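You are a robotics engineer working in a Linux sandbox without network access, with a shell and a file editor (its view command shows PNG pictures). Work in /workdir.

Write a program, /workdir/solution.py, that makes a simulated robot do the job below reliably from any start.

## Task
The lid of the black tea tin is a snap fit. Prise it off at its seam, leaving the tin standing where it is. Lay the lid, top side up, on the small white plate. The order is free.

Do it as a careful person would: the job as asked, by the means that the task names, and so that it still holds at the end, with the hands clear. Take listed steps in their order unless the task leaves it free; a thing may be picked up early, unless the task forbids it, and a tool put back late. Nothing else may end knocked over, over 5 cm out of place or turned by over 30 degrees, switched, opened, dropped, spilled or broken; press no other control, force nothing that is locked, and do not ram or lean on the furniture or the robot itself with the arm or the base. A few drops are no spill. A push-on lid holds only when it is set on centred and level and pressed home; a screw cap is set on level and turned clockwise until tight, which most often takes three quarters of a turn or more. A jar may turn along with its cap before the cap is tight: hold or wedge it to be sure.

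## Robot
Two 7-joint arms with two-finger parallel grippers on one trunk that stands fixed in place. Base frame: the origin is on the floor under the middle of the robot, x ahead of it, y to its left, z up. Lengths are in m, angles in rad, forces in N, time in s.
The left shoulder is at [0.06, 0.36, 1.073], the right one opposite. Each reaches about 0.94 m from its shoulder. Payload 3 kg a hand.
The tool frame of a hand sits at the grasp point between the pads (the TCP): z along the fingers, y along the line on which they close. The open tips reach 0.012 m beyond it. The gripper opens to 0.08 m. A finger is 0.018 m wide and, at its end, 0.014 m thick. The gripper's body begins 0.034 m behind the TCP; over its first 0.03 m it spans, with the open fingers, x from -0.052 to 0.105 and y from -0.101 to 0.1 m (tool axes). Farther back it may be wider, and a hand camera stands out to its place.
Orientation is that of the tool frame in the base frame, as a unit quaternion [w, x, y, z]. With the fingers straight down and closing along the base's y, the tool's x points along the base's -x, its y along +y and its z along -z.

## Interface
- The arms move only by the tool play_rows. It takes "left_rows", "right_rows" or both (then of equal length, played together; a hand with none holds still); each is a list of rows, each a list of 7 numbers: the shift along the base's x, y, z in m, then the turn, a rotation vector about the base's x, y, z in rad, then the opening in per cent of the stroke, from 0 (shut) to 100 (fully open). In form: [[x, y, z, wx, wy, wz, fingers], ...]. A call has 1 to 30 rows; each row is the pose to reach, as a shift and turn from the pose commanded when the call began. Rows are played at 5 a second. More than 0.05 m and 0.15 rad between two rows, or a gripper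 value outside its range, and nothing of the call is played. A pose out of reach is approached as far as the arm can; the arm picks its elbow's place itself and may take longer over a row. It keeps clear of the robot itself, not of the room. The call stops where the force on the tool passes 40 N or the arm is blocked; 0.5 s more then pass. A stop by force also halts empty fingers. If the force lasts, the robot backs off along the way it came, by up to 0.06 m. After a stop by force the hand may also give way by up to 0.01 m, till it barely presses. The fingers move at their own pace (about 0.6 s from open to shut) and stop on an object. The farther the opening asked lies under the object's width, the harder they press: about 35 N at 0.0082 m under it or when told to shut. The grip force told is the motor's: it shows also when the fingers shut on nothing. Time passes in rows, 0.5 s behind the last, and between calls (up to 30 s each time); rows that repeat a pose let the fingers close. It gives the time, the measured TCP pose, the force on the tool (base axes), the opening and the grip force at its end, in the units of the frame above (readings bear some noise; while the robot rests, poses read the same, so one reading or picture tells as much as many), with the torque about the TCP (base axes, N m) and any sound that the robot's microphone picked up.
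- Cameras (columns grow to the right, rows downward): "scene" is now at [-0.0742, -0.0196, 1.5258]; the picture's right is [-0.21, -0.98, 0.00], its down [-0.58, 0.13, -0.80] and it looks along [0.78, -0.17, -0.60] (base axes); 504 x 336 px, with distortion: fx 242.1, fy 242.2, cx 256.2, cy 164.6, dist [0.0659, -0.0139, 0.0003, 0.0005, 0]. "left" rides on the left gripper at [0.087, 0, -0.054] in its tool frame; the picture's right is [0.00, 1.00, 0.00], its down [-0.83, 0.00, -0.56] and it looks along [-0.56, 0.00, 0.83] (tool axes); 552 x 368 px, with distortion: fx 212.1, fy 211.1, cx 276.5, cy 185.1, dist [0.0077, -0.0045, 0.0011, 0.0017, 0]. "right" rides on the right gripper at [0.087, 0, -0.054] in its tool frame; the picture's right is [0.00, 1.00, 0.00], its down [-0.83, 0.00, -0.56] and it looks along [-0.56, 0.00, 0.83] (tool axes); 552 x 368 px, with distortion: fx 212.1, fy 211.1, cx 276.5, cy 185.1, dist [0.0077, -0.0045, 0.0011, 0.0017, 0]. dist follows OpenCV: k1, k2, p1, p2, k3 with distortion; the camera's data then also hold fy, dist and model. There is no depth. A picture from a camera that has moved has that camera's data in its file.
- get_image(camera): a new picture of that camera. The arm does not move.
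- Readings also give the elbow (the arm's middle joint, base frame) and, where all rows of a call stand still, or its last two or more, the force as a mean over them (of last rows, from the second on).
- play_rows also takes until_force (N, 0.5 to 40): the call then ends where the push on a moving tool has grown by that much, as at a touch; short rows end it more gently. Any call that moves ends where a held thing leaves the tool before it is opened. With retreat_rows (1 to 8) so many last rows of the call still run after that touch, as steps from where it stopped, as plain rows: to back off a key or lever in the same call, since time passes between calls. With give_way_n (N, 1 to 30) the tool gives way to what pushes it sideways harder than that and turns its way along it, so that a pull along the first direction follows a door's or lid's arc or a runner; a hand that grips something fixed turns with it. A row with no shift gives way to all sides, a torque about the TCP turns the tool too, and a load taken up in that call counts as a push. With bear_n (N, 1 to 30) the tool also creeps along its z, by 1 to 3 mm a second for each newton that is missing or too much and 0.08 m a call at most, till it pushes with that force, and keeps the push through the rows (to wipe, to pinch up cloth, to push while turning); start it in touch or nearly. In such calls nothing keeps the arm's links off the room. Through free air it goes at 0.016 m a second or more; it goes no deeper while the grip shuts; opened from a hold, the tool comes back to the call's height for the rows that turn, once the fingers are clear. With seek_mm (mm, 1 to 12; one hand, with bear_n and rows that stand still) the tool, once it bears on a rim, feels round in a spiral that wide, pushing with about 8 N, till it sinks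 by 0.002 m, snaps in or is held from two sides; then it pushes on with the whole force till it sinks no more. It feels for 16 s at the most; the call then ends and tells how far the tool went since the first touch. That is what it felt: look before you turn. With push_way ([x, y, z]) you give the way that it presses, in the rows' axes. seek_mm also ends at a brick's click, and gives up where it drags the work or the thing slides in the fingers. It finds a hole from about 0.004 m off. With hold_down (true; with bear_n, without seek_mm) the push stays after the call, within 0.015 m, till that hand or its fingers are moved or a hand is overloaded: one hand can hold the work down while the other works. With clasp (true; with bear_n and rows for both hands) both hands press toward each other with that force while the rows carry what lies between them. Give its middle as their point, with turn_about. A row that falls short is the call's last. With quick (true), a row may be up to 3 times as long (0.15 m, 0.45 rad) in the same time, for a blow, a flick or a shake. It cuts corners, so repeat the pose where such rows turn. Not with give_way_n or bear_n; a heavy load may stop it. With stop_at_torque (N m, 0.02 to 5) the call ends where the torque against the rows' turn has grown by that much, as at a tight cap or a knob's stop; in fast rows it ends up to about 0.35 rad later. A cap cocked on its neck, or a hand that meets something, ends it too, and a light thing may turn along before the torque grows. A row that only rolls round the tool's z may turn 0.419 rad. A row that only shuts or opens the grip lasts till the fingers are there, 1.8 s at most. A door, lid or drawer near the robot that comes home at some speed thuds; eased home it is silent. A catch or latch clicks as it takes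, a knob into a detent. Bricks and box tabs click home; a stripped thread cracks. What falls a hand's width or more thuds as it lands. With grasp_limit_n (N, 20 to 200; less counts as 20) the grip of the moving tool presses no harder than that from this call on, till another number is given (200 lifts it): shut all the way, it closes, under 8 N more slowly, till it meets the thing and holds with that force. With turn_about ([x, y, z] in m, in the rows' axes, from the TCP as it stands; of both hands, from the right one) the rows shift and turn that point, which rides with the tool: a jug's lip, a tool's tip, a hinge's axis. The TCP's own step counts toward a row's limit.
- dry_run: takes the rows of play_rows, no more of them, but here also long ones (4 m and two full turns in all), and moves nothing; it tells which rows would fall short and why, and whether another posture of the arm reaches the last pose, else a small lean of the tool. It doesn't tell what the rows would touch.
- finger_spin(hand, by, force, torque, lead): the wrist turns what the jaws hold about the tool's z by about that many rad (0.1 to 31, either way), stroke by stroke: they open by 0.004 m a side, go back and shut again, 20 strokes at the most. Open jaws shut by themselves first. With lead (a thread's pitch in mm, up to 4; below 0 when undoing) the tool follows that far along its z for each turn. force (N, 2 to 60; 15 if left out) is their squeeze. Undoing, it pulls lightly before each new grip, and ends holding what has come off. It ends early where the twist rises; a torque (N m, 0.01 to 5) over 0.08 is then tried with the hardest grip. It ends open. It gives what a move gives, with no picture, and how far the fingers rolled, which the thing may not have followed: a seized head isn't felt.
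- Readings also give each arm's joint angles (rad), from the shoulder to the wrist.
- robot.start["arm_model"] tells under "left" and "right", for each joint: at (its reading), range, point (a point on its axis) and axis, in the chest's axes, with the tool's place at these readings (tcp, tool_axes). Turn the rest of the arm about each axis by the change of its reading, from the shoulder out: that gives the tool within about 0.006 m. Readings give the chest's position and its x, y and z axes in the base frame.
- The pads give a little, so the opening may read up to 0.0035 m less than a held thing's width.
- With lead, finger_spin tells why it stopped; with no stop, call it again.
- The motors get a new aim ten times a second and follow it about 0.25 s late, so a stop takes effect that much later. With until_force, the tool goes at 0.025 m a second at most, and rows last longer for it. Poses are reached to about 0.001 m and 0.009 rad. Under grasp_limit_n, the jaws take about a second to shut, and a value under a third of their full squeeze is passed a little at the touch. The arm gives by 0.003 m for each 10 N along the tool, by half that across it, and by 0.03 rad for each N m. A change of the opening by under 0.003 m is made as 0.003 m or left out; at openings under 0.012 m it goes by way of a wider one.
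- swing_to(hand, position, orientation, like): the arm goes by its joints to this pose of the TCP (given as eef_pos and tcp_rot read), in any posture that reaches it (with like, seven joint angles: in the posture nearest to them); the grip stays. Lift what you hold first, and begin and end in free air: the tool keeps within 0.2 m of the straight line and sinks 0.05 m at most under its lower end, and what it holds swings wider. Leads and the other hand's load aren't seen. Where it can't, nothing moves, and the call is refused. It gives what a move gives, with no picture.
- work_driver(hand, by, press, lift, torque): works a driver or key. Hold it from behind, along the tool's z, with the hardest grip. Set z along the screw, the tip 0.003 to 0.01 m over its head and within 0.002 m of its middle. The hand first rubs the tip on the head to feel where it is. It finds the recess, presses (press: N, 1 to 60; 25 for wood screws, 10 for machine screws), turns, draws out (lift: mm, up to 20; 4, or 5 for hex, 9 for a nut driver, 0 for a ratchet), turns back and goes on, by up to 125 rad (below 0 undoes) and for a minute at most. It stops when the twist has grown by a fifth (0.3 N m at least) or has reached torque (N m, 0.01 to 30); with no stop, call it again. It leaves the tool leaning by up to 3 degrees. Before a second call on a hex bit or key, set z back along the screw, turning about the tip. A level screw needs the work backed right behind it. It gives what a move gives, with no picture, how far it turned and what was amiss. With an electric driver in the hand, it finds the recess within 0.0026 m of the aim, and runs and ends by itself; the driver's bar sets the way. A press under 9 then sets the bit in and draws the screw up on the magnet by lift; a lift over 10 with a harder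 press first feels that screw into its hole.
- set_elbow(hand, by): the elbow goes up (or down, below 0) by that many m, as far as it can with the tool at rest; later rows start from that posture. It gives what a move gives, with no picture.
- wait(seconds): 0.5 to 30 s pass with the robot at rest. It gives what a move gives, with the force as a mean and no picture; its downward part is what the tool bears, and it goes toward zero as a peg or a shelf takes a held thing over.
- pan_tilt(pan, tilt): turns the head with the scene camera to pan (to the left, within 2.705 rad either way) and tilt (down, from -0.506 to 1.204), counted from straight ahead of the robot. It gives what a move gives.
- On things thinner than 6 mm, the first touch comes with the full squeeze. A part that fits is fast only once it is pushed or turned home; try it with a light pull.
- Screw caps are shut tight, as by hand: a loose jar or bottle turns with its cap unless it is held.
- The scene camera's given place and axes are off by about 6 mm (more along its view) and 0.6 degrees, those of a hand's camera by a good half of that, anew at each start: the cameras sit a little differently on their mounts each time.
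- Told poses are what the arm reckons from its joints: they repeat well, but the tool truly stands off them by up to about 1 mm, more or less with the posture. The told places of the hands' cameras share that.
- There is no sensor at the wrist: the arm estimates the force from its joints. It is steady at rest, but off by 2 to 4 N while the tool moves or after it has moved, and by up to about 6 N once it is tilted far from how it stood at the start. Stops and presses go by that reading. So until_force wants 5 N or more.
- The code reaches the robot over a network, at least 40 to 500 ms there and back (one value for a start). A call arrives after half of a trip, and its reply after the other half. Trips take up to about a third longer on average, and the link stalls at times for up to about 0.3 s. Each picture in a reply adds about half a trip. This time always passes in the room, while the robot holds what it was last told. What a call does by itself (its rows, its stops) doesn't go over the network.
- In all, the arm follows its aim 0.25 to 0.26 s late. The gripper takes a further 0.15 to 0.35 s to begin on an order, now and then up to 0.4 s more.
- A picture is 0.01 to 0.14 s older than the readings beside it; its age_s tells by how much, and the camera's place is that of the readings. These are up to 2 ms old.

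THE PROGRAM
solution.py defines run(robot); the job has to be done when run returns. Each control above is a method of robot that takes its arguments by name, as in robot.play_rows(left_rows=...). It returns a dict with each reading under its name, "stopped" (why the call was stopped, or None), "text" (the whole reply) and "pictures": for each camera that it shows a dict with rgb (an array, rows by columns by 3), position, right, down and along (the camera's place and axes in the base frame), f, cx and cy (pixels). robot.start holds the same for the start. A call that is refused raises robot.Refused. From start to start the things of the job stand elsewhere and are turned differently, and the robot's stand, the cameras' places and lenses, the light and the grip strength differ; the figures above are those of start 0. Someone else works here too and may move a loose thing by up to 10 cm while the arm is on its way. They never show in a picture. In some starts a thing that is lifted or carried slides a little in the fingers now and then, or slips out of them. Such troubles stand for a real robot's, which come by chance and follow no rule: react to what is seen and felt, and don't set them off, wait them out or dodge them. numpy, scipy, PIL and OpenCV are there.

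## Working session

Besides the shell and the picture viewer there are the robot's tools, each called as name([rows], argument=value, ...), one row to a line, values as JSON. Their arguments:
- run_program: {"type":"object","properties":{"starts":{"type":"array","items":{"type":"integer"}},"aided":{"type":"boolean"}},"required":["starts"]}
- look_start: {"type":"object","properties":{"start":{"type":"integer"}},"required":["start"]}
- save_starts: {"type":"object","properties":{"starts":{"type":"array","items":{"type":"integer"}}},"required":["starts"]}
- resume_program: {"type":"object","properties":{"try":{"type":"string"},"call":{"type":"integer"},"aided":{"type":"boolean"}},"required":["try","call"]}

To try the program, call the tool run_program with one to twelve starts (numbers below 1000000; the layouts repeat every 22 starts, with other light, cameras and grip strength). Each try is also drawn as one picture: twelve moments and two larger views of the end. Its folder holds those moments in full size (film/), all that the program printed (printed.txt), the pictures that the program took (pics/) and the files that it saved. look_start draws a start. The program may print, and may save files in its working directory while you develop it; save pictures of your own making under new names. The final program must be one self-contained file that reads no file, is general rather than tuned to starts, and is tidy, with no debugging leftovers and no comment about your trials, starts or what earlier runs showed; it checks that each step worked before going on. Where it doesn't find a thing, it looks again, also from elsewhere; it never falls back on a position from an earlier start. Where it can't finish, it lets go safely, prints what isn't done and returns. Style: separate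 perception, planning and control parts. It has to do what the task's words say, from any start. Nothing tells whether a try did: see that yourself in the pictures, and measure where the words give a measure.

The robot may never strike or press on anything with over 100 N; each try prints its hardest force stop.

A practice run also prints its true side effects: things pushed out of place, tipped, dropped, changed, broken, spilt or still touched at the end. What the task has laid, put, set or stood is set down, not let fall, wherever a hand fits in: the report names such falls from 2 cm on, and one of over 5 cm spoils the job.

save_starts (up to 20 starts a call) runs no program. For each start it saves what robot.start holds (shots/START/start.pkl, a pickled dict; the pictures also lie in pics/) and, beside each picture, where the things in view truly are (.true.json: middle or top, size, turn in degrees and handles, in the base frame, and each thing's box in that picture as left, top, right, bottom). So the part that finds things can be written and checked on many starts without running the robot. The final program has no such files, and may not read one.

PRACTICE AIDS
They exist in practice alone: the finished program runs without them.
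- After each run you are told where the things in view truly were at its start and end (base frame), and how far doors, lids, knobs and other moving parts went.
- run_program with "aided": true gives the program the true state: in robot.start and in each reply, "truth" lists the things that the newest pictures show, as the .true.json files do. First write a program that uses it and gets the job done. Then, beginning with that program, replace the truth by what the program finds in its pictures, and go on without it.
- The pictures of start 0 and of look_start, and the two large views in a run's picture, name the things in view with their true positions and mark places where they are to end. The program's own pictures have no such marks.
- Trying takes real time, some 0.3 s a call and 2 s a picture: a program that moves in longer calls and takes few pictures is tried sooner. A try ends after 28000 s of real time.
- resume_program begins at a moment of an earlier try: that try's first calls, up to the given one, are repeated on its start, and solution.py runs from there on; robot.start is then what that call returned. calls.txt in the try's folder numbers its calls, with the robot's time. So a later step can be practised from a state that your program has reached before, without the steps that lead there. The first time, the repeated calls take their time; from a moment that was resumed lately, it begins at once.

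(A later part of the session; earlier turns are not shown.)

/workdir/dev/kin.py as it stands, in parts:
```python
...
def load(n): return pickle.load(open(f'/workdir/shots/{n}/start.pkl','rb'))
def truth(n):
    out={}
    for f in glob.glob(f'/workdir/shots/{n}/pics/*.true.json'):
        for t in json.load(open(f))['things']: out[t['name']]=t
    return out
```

```bash
cd /workdir; ls runs | tail -15; for s in 27 20; do echo == $s; cut -c1-190 runs/036_start$s/log.txt | head -60; done; cat dev/base2.py | head -120
```

```text
033_start27
034_start27
035_start27
036_start0
036_start11
036_start12
036_start15
036_start17
036_start20
036_start21
036_start27
036_start6
036_start7
036_start8
036_start9
== 27
  #5 v0 find side plate camz 1.27: err -0.0 0.0
  #8 v1 find lid camz 1.28: err -5.9 -0.5 yaw -0.1
#8 stage right heading 45 pitch 0  t15
  #10 v2 find lid camz 1.29: err -0.6 0.5 yaw 0.5
  #12 v3 find lid camz 1.14: err -1.6 -0.5 yaw -0.3
  #14 v4 find lid camz 1.06: err -3.3 -1.9 yaw -0.1
  #17 jaws 0 right o73.4 g29 z0.9779 ez-0.3 ey-0.3>-0.1 Fz0.3 lid(727 -117 988-1006 y135 t0)
  #18 t30 play_rows ['heard: pop'] lid(728 -116 988-1008 y135 t1)
  #22 jaws 95 right o76.3 g0 z0.9807 ez0.0 ey-0.1>-0.1 Fz0.1 lid(727 -117 989-1010 y135 t2)
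  #25 jaws 100 right o79.9 g0 z0.9780 ez0.3 ey-0.3>-0.4 Fz1.3 lid(726 -117 989-1007 y135 t0)
  #32 v5 find side plate camz 1.27: err -0.1 0.1
  #35 v6 find lid camz 1.28: err -4.7 -1.5 yaw 0.4
#35 stage left heading -45 pitch 70 0.006 t58
  #38 v7 find lid camz 1.28: err 1.1 0.3 yaw 0.3
  #40 v8 find lid camz 1.15: err 1.1 -1.2 yaw 0.3
  #42 v9 find lid camz 1.11: err 1.4 -1.3 yaw 0.1
  #49 jaws 92 left o77.0 g19 z1.0198 ez-0.1 ey0.4>0.4 Fz-0.1 lid(726 -118 989-1008 y135 t0)
  #50 jaws 100 left o79.9 g0 z1.0198 ez-0.1 ey0.4>0.4 Fz-0.1 lid(726 -118 989-1007 y135 t0)
  #52 jaws 92 left o77.0 g20 z1.0185 ez1.1 ey0.3>0.3 Fz2.6 lid(726 -118 989-1007 y135 t0)
  #53 jaws 0 left o77.0 g29 z1.0185 ez1.1 ey0.3>0.3 Fz2.5 lid(726 -117 989-1007 y135 t0)
  #55 t94 play_rows ['heard: thud', 'stopped in row 13 (left hand): the held thing left the tool; the commanded pose is now the measured one'] lid(819 -12 890-908 y-30 t180)
  #55 !! Trouble ('the left hand did not get where it should (stopped in row 13 (left hand): the held thing left the tool; the commanded pose is now the measured one)'
  #56 jaws 100 left o79.9 g0 z1.0222 ez0.1 ey0.0>0.2 Fz0.3 lid(819 -12 890-908 y-30 t180)
  #62 v10 find side plate camz 1.27: err 0.0 -0.0
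  #65 v11 find lid camz 1.28: err -6.2 -0.8 yaw 1.8
  #65 !! Trouble ('no hand can take the lid to the plate',)
  #69 v12 find side plate camz 1.27: err -0.1 0.0
  #72 v13 find lid camz 1.28: err -5.7 -0.5 yaw 2.2
  #72 !! Trouble ('no hand can take the lid to the plate',)
  #76 v14 find side plate camz 1.27: err 0.2 0.6
  #79 v15 find lid camz 1.28: err -6.5 -0.6 yaw 2.5
  #79 !! Trouble ('no hand can take the lid to the plate',)
  #83 v16 find side plate camz 1.27: err -0.5 -0.4
  #86 v17 find lid camz 1.28: err -6.4 -0.4 yaw 1.8
  #86 !! Trouble ('no hand can take the lid to the plate',)
  #90 v18 find side plate camz 1.27: err -0.4 -0.1
  #93 v19 find lid camz 1.28: err -5.6 -0.9 yaw 1.9
  #93 !! Trouble ('no hand can take the lid to the plate',)
  #97 v20 find side plate camz 1.27: err 0.1 0.2
  #100 v21 find lid camz 1.28: err -6.5 -0.5 yaw 2.5
  #100 !! Trouble ('no hand can take the lid to the plate',)
  #104 v22 find side plate camz 1.27: err -1.1 0.0
  #107 v23 find lid camz 1.28: err -6.5 -0.5 yaw 2.1
  #107 !! Trouble ('no hand can take the lid to the plate',)
  #111 v24 find side plate camz 1.27: err -1.0 0.3
  #114 v25 find lid camz 1.28: err -6.1 0.7 yaw 1.8
  #114 !! Trouble ('no hand can take the lid to the plate',)
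  #118 v26 find side plate camz 1.27: err -0.1 -0.0
  #121 v27 find lid camz 1.28: err -7.0 -0.5 yaw 1.9
  #121 !! Trouble ('no hand can take the lid to the plate',)
  #125 v28 find side plate camz 1.27: err -1.0 0.2
  #128 v29 find lid camz 1.28: err -6.6 -0.4 yaw 1.9
  #128 !! Trouble ('no hand can take the lid to the plate',)
  #132 v30 find side plate camz 1.27: err 0.0 -0.4
  #135 v31 find lid camz 1.28: err -6.2 -0.7 yaw 2.0
  #135 !! Trouble ('no hand can take the lid to the plate',)
  #139 v32 find side plate camz 1.27: err -0.3 -0.4
  #142 v33 find lid camz 1.28: err -5.7 -0.1 yaw 1.6
  #142 !! Trouble ('no hand can take the lid to the plate',)
end lid(819 -12 890-908 y-30 t180) tea(726 -118 890-1003 y134 t0)
== 20
  #5 v0 find side plate camz 1.27: err -2.0 -1.4
  #8 v1 find lid camz 1.28: err -0.1 -0.6 yaw 2.8
#8 stage right heading 23 pitch 0  t16
  #10 v2 find lid camz 1.29: err -1.4 -0.0 yaw 1.5
  #12 v3 find lid camz 1.14: err -0.9 -0.1 yaw 0.8
  #14 v4 find lid camz 1.06: err -2.7 -0.6 yaw 0.3
  #17 jaws 0 right o73.3 g27 z0.9782 ez-0.0 ey-0.1>-0.2 Fz1.0 lid(805 -290 988-1006 y20 t0)
  #19 t34 play_rows ['heard: pop'] lid(805 -290 989-1007 y19 t0)
  #23 jaws 95 right o76.4 g1 z0.9812 ez0.0 ey0.1>0.2 Fz0.4 lid(805 -290 989-1010 y20 t2)
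  #26 jaws 100 right o80.0 g0 z0.9778 ez-0.4 ey-0.0>0.1 Fz1.8 lid(804 -290 989-1007 y20 t0)
  #33 v5 find side plate camz 1.27: err -0.8 -1.4
  #36 v6 find lid camz 1.28: err -1.7 -0.8 yaw -0.3
#36 stage right heading 20 pitch 80 0.006 t64
  #38 v7 find lid camz 1.27: err 0.1 0.3 yaw -0.2
  #40 v8 find lid camz 1.14: err 1.1 0.5 yaw -0.4
  #42 v9 find lid camz 1.10: err 1.6 0.4 yaw -1.0
  #49 jaws 92 right o77.2 g18 z1.0189 ez-0.0 ey-0.5>-0.3 Fz-0.8 lid(804 -290 990-1008 y20 t0)
  #50 jaws 100 right o80.0 g0 z1.0189 ez-0.0 ey-0.3>-0.3 Fz-0.8 lid(804 -290 989-1007 y20 t0)
  #52 jaws 92 right o77.2 g18 z1.0179 ez1.5 ey-0.3>-0.4 Fz2.7 lid(804 -290 989-1007 y20 t0)
  #53 jaws 0 right o76.8 g26 z1.0179 ez1.5 ey-0.4>-0.4 Fz2.9 lid(804 -290 989-1007 y20 t0)
  #55 t97 play_rows ['stopped in row 8 (right hand): the held thing left the tool; the commanded pose is now the measured one'] lid(744 -135 893-948 y20 t159)
  #55 !! Trouble ('the right hand did not get where it should (stopped in row 8 (right hand): the held thing left the tool; the commanded pose is now the measured one)
  #56 jaws 100 right o80.0 g0 z1.0431 ez-0.1 ey0.0>-0.3 Fz-0.5 lid(744 -135 890-908 y22 t180)
  #62 v10 find side plate camz 1.27: err -1.2 -1.5
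  #65 v11 find lid camz 1.28: err -2.2 0.3 yaw -0.0
#65 stage left heading 22 pitch 46 0.006 t119
  #68 v12 find lid camz 1.30: err 1.2 1.8 yaw -0.4
  #70 v13 find lid camz 1.07: err 1.2 0.9 yaw -0.3
  #72 v14 find lid camz 1.03: err 0.8 0.9 yaw -0.5
  #79 jaws 92 left o74.1 g0 z0.9228 ez1.5 ey-0.0>0.0 Fz4.8 lid(744 -135 890-908 y22 t180)
  #80 jaws 100 left o80.0 g0 z0.9228 ez1.5 ey0.0>0.1 Fz4.8 lid(744 -135 890-908 y22 t180)
  #82 v15 find lid camz 1.03: err 0.7 0.5 yaw -0.6
  #89 jaws 92 left o73.7 g0 z0.9223 ez1.0 ey-0.1>-0.2 Fz5.9 lid(743 -132 890-909 y21 t180)
  #90 jaws 100 left o80.0 g0 z0.9226 ez1.3 ey-0.2>-0.2 Fz4.8 lid(742 -130 890-921 y21 t171)
  #92 v16 find lid camz 1.03: err 1.5 -1.8 yaw -0.3
  #99 jaws 92 left o73.7 g0 z0.9224 ez1.1 ey-0.0>-0.1 Fz4.0 lid(744 -136 890-909 y22 t180)
  #100 jaws 100 left o80.0 g0 z0.9220 ez0.7 ey-0.1>0.0 Fz3.7 lid(745 -138 890-922 y22 t170)
  #101 !! Trouble ('the fingers did not get round the lid',)
  #107 v17 find side plate camz 1.28: err -1.3 -2.1
  #110 v18 find lid camz 1.28: err -1.7 0.3 yaw -0.9
#110 stage left heading 21 pitch 46 0.006 t190
  #113 v19 find lid camz 1.30: err 0.9 1.8 yaw -1.3
  #115 v20 find lid camz 1.07: err 0.7 0.9 yaw -0.9
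  #117 v21 find lid camz 1.03: err 0.7 0.8 yaw -0.7
  #124 jaws 92 left o73.7 g0 z0.9228 ez1.5 ey0.9>0.9 Fz6.7 lid(744 -136 890-908 y22 t180)
  #125 jaws 100 left o80.0 g0 z0.9228 ez1.5 ey0.9>0.9 Fz5.9 lid(744 -136 890-908 y22 t180)
  #127 v22 find lid camz 1.03: err 0.7 0.8 yaw -0.6
  #134 jaws 92 left o74.1 g0 z0.9227 ez1.4 ey-0.2>-0.4 Fz5.8 lid(744 -136 890-908 y22 t180)
  #135 jaws 100 left o80.0 g0 z0.9228 ez1.5 ey-0.4>-0.4 Fz1.9 lid(744 -136 890-908 y22 t180)
  #137 v23 find lid camz 1.03: err 0.6 0.9 yaw -0.5
  #144 jaws 92 left o74.1 g0 z0.9224 ez1.1 ey0.2>-0.3 Fz6.1 lid(745 -138 890-908 y22 t180)
  #145 jaws 100 left o80.0 g0 z0.9221 ez0.8 ey-0.3>-0.1 Fz5.9 lid(746 -140 890-921 y22 t170)
  #146 !! Trouble ('the fingers did not get round the lid',)
  #152 v24 find side plate camz 1.27: err -2.2 -0.8
  #155 v25 find lid camz 1.28: err -1.1 -0.2 yaw -1.1
#155 stage left heading 21 pitch 46 0.006 t262
  #158 v26 find lid camz 1.30: err -0.0 1.9 yaw -1.0
  #160 v27 find lid camz 1.07: err 0.4 1.2 yaw -0.6
  #162 v28 find lid camz 1.03: err 0.5 0.8 yaw -0.2
  #169 jaws 92 left o74.1 g0 z0.9226 ez1.3 ey0.5>0.5 Fz5.0 lid(745 -138 890-908 y22 t180)
import numpy as np, cv2, time, pickle
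from scipy.spatial.transform import Rotation as Rot
np.set_printoptions(precision=4, suppress=True, linewidth=160)
def unit(v):
    v=np.asarray(v,float); return v/np.linalg.norm(v)
def q2R(q): return Rot.from_quat([q[1],q[2],q[3],q[0]]).as_matrix()
def R2q(R):
    q=Rot.from_matrix(R).as_quat(); return [float(q[3]),float(q[0]),float(q[1]),float(q[2])]
def frame(z,x):
    z=unit(z); x=np.asarray(x,float); x=unit(x-z*(x@z)); return np.column_stack([x,np.cross(z,x),z])
def rv(v): return Rot.from_rotvec(v).as_matrix()
class Bot:
    def __init__(s,robot):
        s.r=robot; s.last=robot.start; s.p={}; s.R={}; s.g={}
        for h in('left','right'):
            s.sync(h); s.g[h]=min(100,s.last[h+'_opening']/0.08*100)
    def sync(s,h):
        s.p[h]=np.array(s.last[h+'_eef_pos']); s.R[h]=q2R(s.last[h+'_tcp_rot'])
    def show(s,h,tag=''):
        l=s.last
        print(tag,h,'t',l['clock'],'p',l[h+'_eef_pos'],'cmd',s.p[h],'F',l[h+'_wrist_force'],'T',l[h+'_torque'],'o',l[h+'_opening'],'gf',l[h+'_grasp_force'],'stop',l['stopped'],[x for x in l['text'].split('\n') if 'ound' in x or 'hear' in x])
    def move(s,h,p=None,R=None,g=None,step=0.04,astep=0.13,hold=0,**kw):
        p=s.p[h] if p is None else np.asarray(p,float); R=s.R[h] if R is None else R
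        if g is not None: s.g[h]=g
        while True:
            d=p-s.p[h]; w=Rot.from_matrix(R@s.R[h].T).as_rotvec()
            n=max(1,int(np.ceil(max(np.linalg.norm(d)/step,np.linalg.norm(w)/astep)-1e-6)))
            m=min(n,30-hold)
            rows=[[*map(float,d*k/n),*map(float,w*k/n),float(s.g[h])] for k in range(1,m+1)]
            if m==n: rows+=[rows[-1]]*hold
            s.last=s.r.play_rows(**{h+'_rows':rows},**kw)
            if s.last['stopped']:
                s.sync(h); return False
            s.p[h]=s.p[h]+d*m/n; s.R[h]=rv(w*m/n)@s.R[h]
            if m==n: return True
    def swing(s,h,p,R,**kw):
        s.last=s.r.swing_to(hand=h,position=[float(v) for v in p],orientation=R2q(R),**kw); s.sync(h)
    def pic(s,c):
        l=s.r.get_image(camera=c); s.lastpic=l; return l['pictures'][c]
def truth(l,name):
    t=l['truth']
    if isinstance(t,dict):
        t=t.get('things',t)
    for x in t:
        if x['name']==name: return x
up=np.array([0,0,1.])
def tt(b,names=('tea tin','lid')):
    for nme in names:
        t=truth(b.last,nme)
        if t: print('     ',nme,t['centre'],'yaw',t['yaw'],'tilt',t['tilt'],t['foot_top_z'],end='')
    print()
def short(b,h,tag=''):
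    l=b.last
    extra=[x for x in l['text'].split('\n') if not x.startswith(('left','right','chest','head','clock'))]
    print(tag,'t',l['clock'],'p',l[h+'_eef_pos'],'cmd',b.p[h],'F',l[h+'_wrist_force'],'T',l[h+'_torque'],'o',l[h+'_opening'],'gf',l[h+'_grasp_force'],[e[:70] for e in extra])
def st(b,h,tag='',u=None):
    l=b.last
    ex=[x[:30] for x in l['text'].split('\n') if not x.startswith(('left','right','chest','head','clock'))]
    F=np.array(l[h+'_wrist_force']);T=np.array(l[h+'_torque']); e=(np.array(l[h+'_eef_pos'])-b.p[h])*1000
    w=Rot.from_matrix(q2R(l[h+'_tcp_rot'])@b.R[h].T).as_rotvec()
    if u is not None:
        B=np.array([u,np.cross(up,u),up]); F=B@F;T=B@T;e=B@e;w=B@w
    s=''
    for nme in('tea tin','lid'):
        t=truth(l,nme)
        if t: s+=' | %d %d %d y%d t%d'%(*[round(v*1000) for v in t['centre']],t['yaw'],t['tilt'])
    print('%s z%.4f e(%.1f %.1f %.1f) w%.3f F(%.1f %.1f %.1f) T(%.2f %.2f %.2f) o%.1f g%.0f'%(tag,l[h+'_eef_pos'][2],*e,w[1],*F,*T,l[h+'_opening']*1000,l[h+'_grasp_force'])+s,*ex)

from scipy.spatial.transform import Rotation
UP=up
def tool(heading,pitch):
    n=np.array([np.cos(heading),np.sin(heading),0])
    z=n*np.cos(pitch)-UP*np.sin(pitch); x=n*np.sin(pitch)+UP*np.cos(pitch)
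    return np.column_stack([x,np.cross(z,x),z])
def hv(a): return np.array([np.cos(a),np.sin(a),0])
COUNTER=0.89
class ArmModel:
    def __init__(self,start,side):
        model=start['arm_model'][side]
        axes=np.array(start['chest axes']).T; chest=np.array(start['chest position'])
        self.home=np.array(model['at']); self.low,self.high=np.array(model['range']).T
        self.points=np.array(model['point'])@axes.T+chest
        self.axes=np.array([unit(a) for a in model['axis']])@axes.T
        self.tcp=axes@np.array(model['tcp'])+chest; self.tool=axes@np.array(model['tool_axes']).T
        self.shoulder=self.points[0]
        rng=np.random.default_rng(0)
        self.seeds=rng.uniform([-1.2,-0.5,-1.2,1.0,-2.6,0.0,-3.3],[1.2,1.0,1.2,2.6,2.6,1.6,1.7],(40,7))
    def forward(self,q):
        R=np.broadcast_to(np.eye(3),(len(q),3,3)); t=np.zeros((len(q),3)); P=[];A=[]
        for p,a,d in zip(self.points,self.axes,(q-self.home).T):
            P.append(R@p+t); A.append(R@a)
            R=R@Rotation.from_rotvec(np.outer(d,a)).as_matrix(); t=P[-1]-R@p
        P=np.stack(P,1);A=np.stack(A,1); tcp=R@self.tcp+t
        J=np.concatenate([np.cross(A,tcp[:,None]-P),0.2*A],2).transpose(0,2,1)
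        return tcp,R@self.tool,P,J
    def solve(self,p,R,q,rounds):
        for k in range(rounds):
            tcp,rot,P,J=self.forward(q)
            e=np.c_[p-tcp,0.2*Rotation.from_matrix(R@rot.transpose(0,2,1)).as_rotvec()]
            damp=(1e-4+0.05*(e**2).sum(1))[:,None,None]*np.eye(6)
            push=0.3*(np.clip(q,self.low+0.5,self.high-0.5)-q)*(k<rounds-4)
            rest=e-(J@push[...,None])[...,0]
            d=push+(J.transpose(0,2,1)@np.linalg.solve(J@J.transpose(0,2,1)+damp,rest[...,None]))[...,0]
            q=np.clip(q+d/np.maximum(1,np.abs(d).max(1,keepdims=True)/0.5),self.low,self.high)
        tcp,rot,P,J=self.forward(q)
        err=np.linalg.norm(np.c_[p-tcp,0.2*Rotation.from_matrix(R@rot.transpose(0,2,1)).as_rotvec()],axis=1)
        lim=np.minimum(q-self.low,self.high-q).min(1)/0.4
        reach=(0.7195-np.linalg.norm(P[:,4]-self.shoulder,axis=1))/0.04
        clear=(np.minimum(P[:,3,2]-0.12,P[:,4,2])-COUNTER-0.08)/0.05
        sv=np.linalg.svd(J,compute_uv=False)[:,-1]/0.04
        ease=np.where(err<1e-3,np.minimum.reduce([lim,reach,clear,sv]),-1)
        return q,ease,np.c_[lim,reach,clear,sv]
    def follow(self,poses):
        q,ease,det=self.solve(*poses[0],self.seeds,40); first=q
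        for pose in poses[1:]:
            q,e,d=self.solve(*pose,q,12); ease=np.minimum(ease,e); det=np.minimum(det,d)
        k=ease.argmax()
        return ease[k],first[k],det[k]
```

```bash
cd /workdir; ls dev dev/parts; cat dev/tplan.py; cat dev/t8.py; cat dev/e23.py | head -60; sed -n '50,66p' runs/036_start20/calls.txt | cut -c1-160; ls runs/036_start20
```

```text
dev:
R.pkl
base.py
base2.py
build.sh
ds.pkl
ds.py
e1.py
e10.py
e11.py
e12.py
e13.py
e14.py
e15.py
e16.py
e17.py
e18.py
e19.py
e2.py
e20.py
e21.py
e22.py
e23.py
e3.py
e4.py
e5.py
e6.py
e7.py
e8.py
e9.py
kin.py
kin2.py
lg.sh
mosaic.py
parts
percep.py
pr.sh
t1.py
t2.py
t3.py
t4.py
t5.py
t6.py
t7.py
t8.py
tplan.py
vv.py
vz.py

dev/parts:
a_head.py
b_perception.py
c_planning.py
d_control.py
z_debug.py
import sys,time; sys.path.insert(0,'/workdir/dev')
from kin import load,truth
from percep import *
np.set_printoptions(precision=2,suppress=True,linewidth=160)
for n in range(22):
    s=load(n); T=truth(n); L=np.array(T['lid']['centre']); P=np.array(T['side plate']['centre']); t0=time.time()
    arms=[ArmModel(s,h) for h in SIDES]; A={a.side:a for a in arms}
    lid=Found(flat(L)+TIN_TOP*UP,np.radians(T['lid']['yaw']))
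    a=plan_prise(arms,lid); line='%2d prise %5s %4.0f'%(n,a.side,np.degrees(a.heading-bearing(L-A[a.side].shoulder)))
    for k in range(3):
        try: a,d=plan_carry(arms,lid,P,L,[])
        except Trouble as e: line+=str(e); break
        line+=' | %5s p%.0f i%.0f off%4.0f -> %3.0f short %.0f'%(a.side,np.degrees(a.hold.pitch),a.hold.inset*1000,np.degrees(a.heading-bearing(lid.centre-A[a.side].shoulder)),np.degrees(d.yaw-bearing(d.centre-A[a.side].shoulder)),1000*np.linalg.norm(flat(d.centre-P)))
        if d.centre[2]>PLATE_RIM: break
        lid=d
    print(line,'%.1fs'%(time.time()-t0))
import sys,time; sys.path.insert(0,'/workdir/dev')
from kin import load,truth
from percep import *
for n in range(22):
    s=load(n); T=truth(n); L=np.array(T['lid']['centre']); P=np.array(T['side plate']['centre'])
    arms=[ArmModel(s,h) for h in SIDES]; line='%d'%n
    for r in (.05,.09,.12):
        lid=Found(flat(P)+r*unit(flat(L-P))+.92*UP,0)
        try: a,path=plan_nudge(arms,lid,P,L); line+=' %s p%.0f'%(a.side[0],np.degrees(np.arcsin(-path[2].rotation[2,2])))
        except Trouble: line+=' FAIL'
    print(line,end=' | ')
h=Hold(1.2,.006)
for hd in (0,.8,1.57):
    print([round(p.position[2]-hold_pose(Found((COUNTER+LID_HEIGHT)*UP,0),h).position[2],3).item() for p in carry_path(Found(np.array([.75,-.1,1.007]),hd),Found(np.array([.75,.25,.914]),hd),h,np.array([.75,-.1,0]))])
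def run(robot):
    b=Bot(robot); h='left'; b.g[h]=0
    C=np.array([.789,.239,0]); L=np.array([.765,.175,0])
    R=frame([np.cos(1.4),0,-np.sin(1.4)],[1,0,0])
    b.move(h,[.789,.239,1.04],R,hold=1)
    for r in (0,.04,.05,.06,.07,.08,.09,.1,.11):
        p=C+[r,0,0]
        b.move(h,p+.935*up,hold=1)
        b.move(h,p+.895*up,step=.0015,until_force=5)
        print(r,'tip z %.4f'%(b.last[h+'_eef_pos'][2]-.0135),b.last[h+'_wrist_force'],truth(b.last,'side plate')['tilt'])
        b.move(h,p+.935*up,step=.01)
    u=unit(L-C); r0=np.linalg.norm(L-C)
    b.move(h,b.p[h]+.05*up); b.move(h,C+(r0+.075)*u+.98*up)
    for r,z in ((r0+.075,.914),(.12,.914),(.1,.913),(.085,.912),(.07,.908),(.06,.905)):
        b.move(h,C+r*u+(z+.0135)*up,step=.005,hold=1); t=truth(b.last,'lid'); pl=truth(b.last,'side plate')
        print('r %.3f'%r,b.last[h+'_wrist_force'],t['centre'],'r_lid %.3f'%np.linalg.norm((t['centre']-C)[:2]),t['yaw'],t['tilt'],t['foot_top_z'],pl['centre'])
    b.move(h,b.p[h]+.1*up)
50 87.8 s play_rows
51 89.3 s play_rows
52 91.6 s play_rows
53 93.3 s play_rows
54 95.0 s play_rows
55 97.3 s play_rows
56 99.8 s play_rows
57 101.2 s play_rows
58 103.2 s play_rows
59 108.0 s swing_to
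60 108.2 s get_image
61 111.7 s play_rows
62 111.9 s get_image
63 115.4 s play_rows
64 118.6 s play_rows
65 118.8 s get_image
66 122.5 s play_rows
calls.txt
film
film.png
log.txt
pics
printed.txt
solution.py
views.pkl
```

```bash
cd /workdir; cat dev/kin.py | head -30; cat > dev/t9.py <<'EOF'
import sys,time; sys.path.insert(0,'/workdir/dev')
from kin import load,truth
from percep import *
np.set_printoptions(precision=3,suppress=True,linewidth=160)
for n in range(22):
    s=load(n); T=truth(n); L=np.array(T['lid']['centre']); P=np.array(T['side plate']['centre'])
    print(n,'tin',L[:2],'plate',P[:2],'d %.2f'%np.linalg.norm((L-P)[:2]),[(k,np.round(v['centre'],2).tolist(),v.get('foot_top_z')) for k,v in T.items() if k not in('lid','side plate','tea tin')])
EOF
python3 dev/t9.py | cut -c1-260
```

```text
import numpy as np, pickle, json, glob, time
from scipy.spatial.transform import Rotation as Rot
UP=np.array([0,0,1.])
def unit(v): v=np.asarray(v,float); return v/np.linalg.norm(v)
def rodr(a,t):
    K=np.array([[0,-a[2],a[1]],[a[2],0,-a[0]],[-a[1],a[0],0]])
    return np.eye(3)+np.sin(t)*K+(1-np.cos(t))*K@K
def tool(heading,pitch):
    n=np.array([np.cos(heading),np.sin(heading),0])
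    z=n*np.cos(pitch)-UP*np.sin(pitch); x=n*np.sin(pitch)+UP*np.cos(pitch)
    return np.column_stack([x,np.cross(z,x),z])
class Arm:
    def __init__(s,start,h):
        m=start['arm_model'][h]; C=np.array(start['chest axes']).T; c=np.array(start['chest position'])
        s.q0=np.array(m['at']); s.lim=np.array(m['range']); s.pt=np.array(m['point'])@C.T+c
        s.ax=np.array([unit(a) for a in m['axis']])@C.T; s.tcp=C@np.array(m['tcp'])+c; s.R0=C@np.array(m['tool_axes']).T
    def fk(s,q):
        R=np.eye(3); t=np.zeros(3); P=[];A=[]
        for p,a,d in zip(s.pt,s.ax,q-s.q0):
            P.append(R@p+t); A.append(R@a)
            Q=rodr(a,d); t=R@(p-Q@p)+t; R=R@Q
        return R@s.tcp+t,R@s.R0,np.array(P),np.array(A)
    def ik(s,p,R,q,it=100,margin=0.1):
        q=q.copy(); lo=s.lim[:,0]+margin; hi=s.lim[:,1]-margin
        for _ in range(it):
            x,Q,P,A=s.fk(q); e=np.r_[p-x,0.2*Rot.from_matrix(R@Q.T).as_rotvec()]
            if np.linalg.norm(e)<3e-4: return q
            J=np.vstack([np.cross(A,x-P).T,0.2*A.T])
            d=J.T@np.linalg.solve(J@J.T+1e-4*np.eye(6)+0.05*(e@e)*np.eye(6),e)
            q=np.clip(q+d*min(1,0.4/np.abs(d).max()),lo,hi)
0 tin [ 0.652 -0.298] plate [0.728 0.013] d 0.32 [('table spoon', [0.64, -0.4, 0.9], [0.89, 0.9])]
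1 tin [ 0.742 -0.035] plate [0.816 0.237] d 0.28 [('table spoon', [0.64, -0.3, 0.9], [0.89, 0.9]), ('gas range oven dial', [0.56, 0.5, 0.8], None)]
2 tin [ 0.711 -0.149] plate [0.719 0.056] d 0.21 [('table spoon', [0.74, -0.4, 0.9], [0.89, 0.9]), ('gas range oven dial', [0.56, 0.4, 0.8], None)]
3 tin [ 0.737 -0.021] plate [0.969 0.244] d 0.35 [('table spoon', [0.8, -0.23, 0.9], [0.89, 0.9])]
4 tin [ 0.644 -0.127] plate [0.823 0.273] d 0.44 [('gas range oven dial', [0.56, 0.45, 0.8], None), ('table spoon', [0.8, -0.19, 0.9], [0.89, 0.9])]
5 tin [ 0.727 -0.117] plate [0.789 0.239] d 0.36 [('table spoon', [0.71, -0.35, 0.9], [0.89, 0.9])]
6 tin [ 0.81  -0.063] plate [0.688 0.249] d 0.34 [('table spoon', [0.8, -0.2, 0.9], [0.89, 0.9]), ('gas range oven dial', [0.56, 0.45, 0.8], None)]
7 tin [ 0.748 -0.297] plate [0.674 0.063] d 0.37 []
8 tin [ 0.817 -0.173] plate [0.944 0.137] d 0.34 [('table spoon', [0.8, -0.3, 0.9], [0.89, 0.9])]
9 tin [0.667 0.093] plate [0.954 0.226] d 0.32 [('gas range oven dial', [0.6, 0.5, 0.8], None)]
10 tin [ 0.829 -0.031] plate [0.842 0.275] d 0.31 [('table spoon', [0.8, -0.17, 0.9], [0.89, 0.9]), ('gas range oven dial', [0.56, 0.45, 0.8], None)]
11 tin [ 0.723 -0.128] plate [0.689 0.185] d 0.31 []
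12 tin [ 0.677 -0.078] plate [0.948 0.119] d 0.34 []
13 tin [ 0.835 -0.183] plate [0.803 0.12 ] d 0.30 []
14 tin [ 0.785 -0.074] plate [0.697 0.211] d 0.30 [('table spoon', [0.8, -0.32, 0.9], [0.89, 0.9]), ('pot cabinet drawer', [0.76, -0.17, 0.76], None)]
15 tin [ 0.804 -0.251] plate [0.932 0.117] d 0.39 []
16 tin [ 0.961 -0.273] plate [0.845 0.181] d 0.47 []
17 tin [ 0.624 -0.212] plate [ 0.832 -0.054] d 0.26 [('table spoon', [0.8, -0.51, 0.9], [0.89, 0.9])]
18 tin [ 0.79  -0.119] plate [0.898 0.292] d 0.42 []
19 tin [ 0.66  -0.231] plate [0.808 0.137] d 0.40 [('table spoon', [0.7, -0.35, 0.9], [0.89, 0.9]), ('gas range oven dial', [0.56, 0.45, 0.8], None)]
20 tin [ 0.805 -0.29 ] plate [0.937 0.215] d 0.52 []
21 tin [ 0.752 -0.17 ] plate [ 0.954 -0.128] d 0.21 []
```

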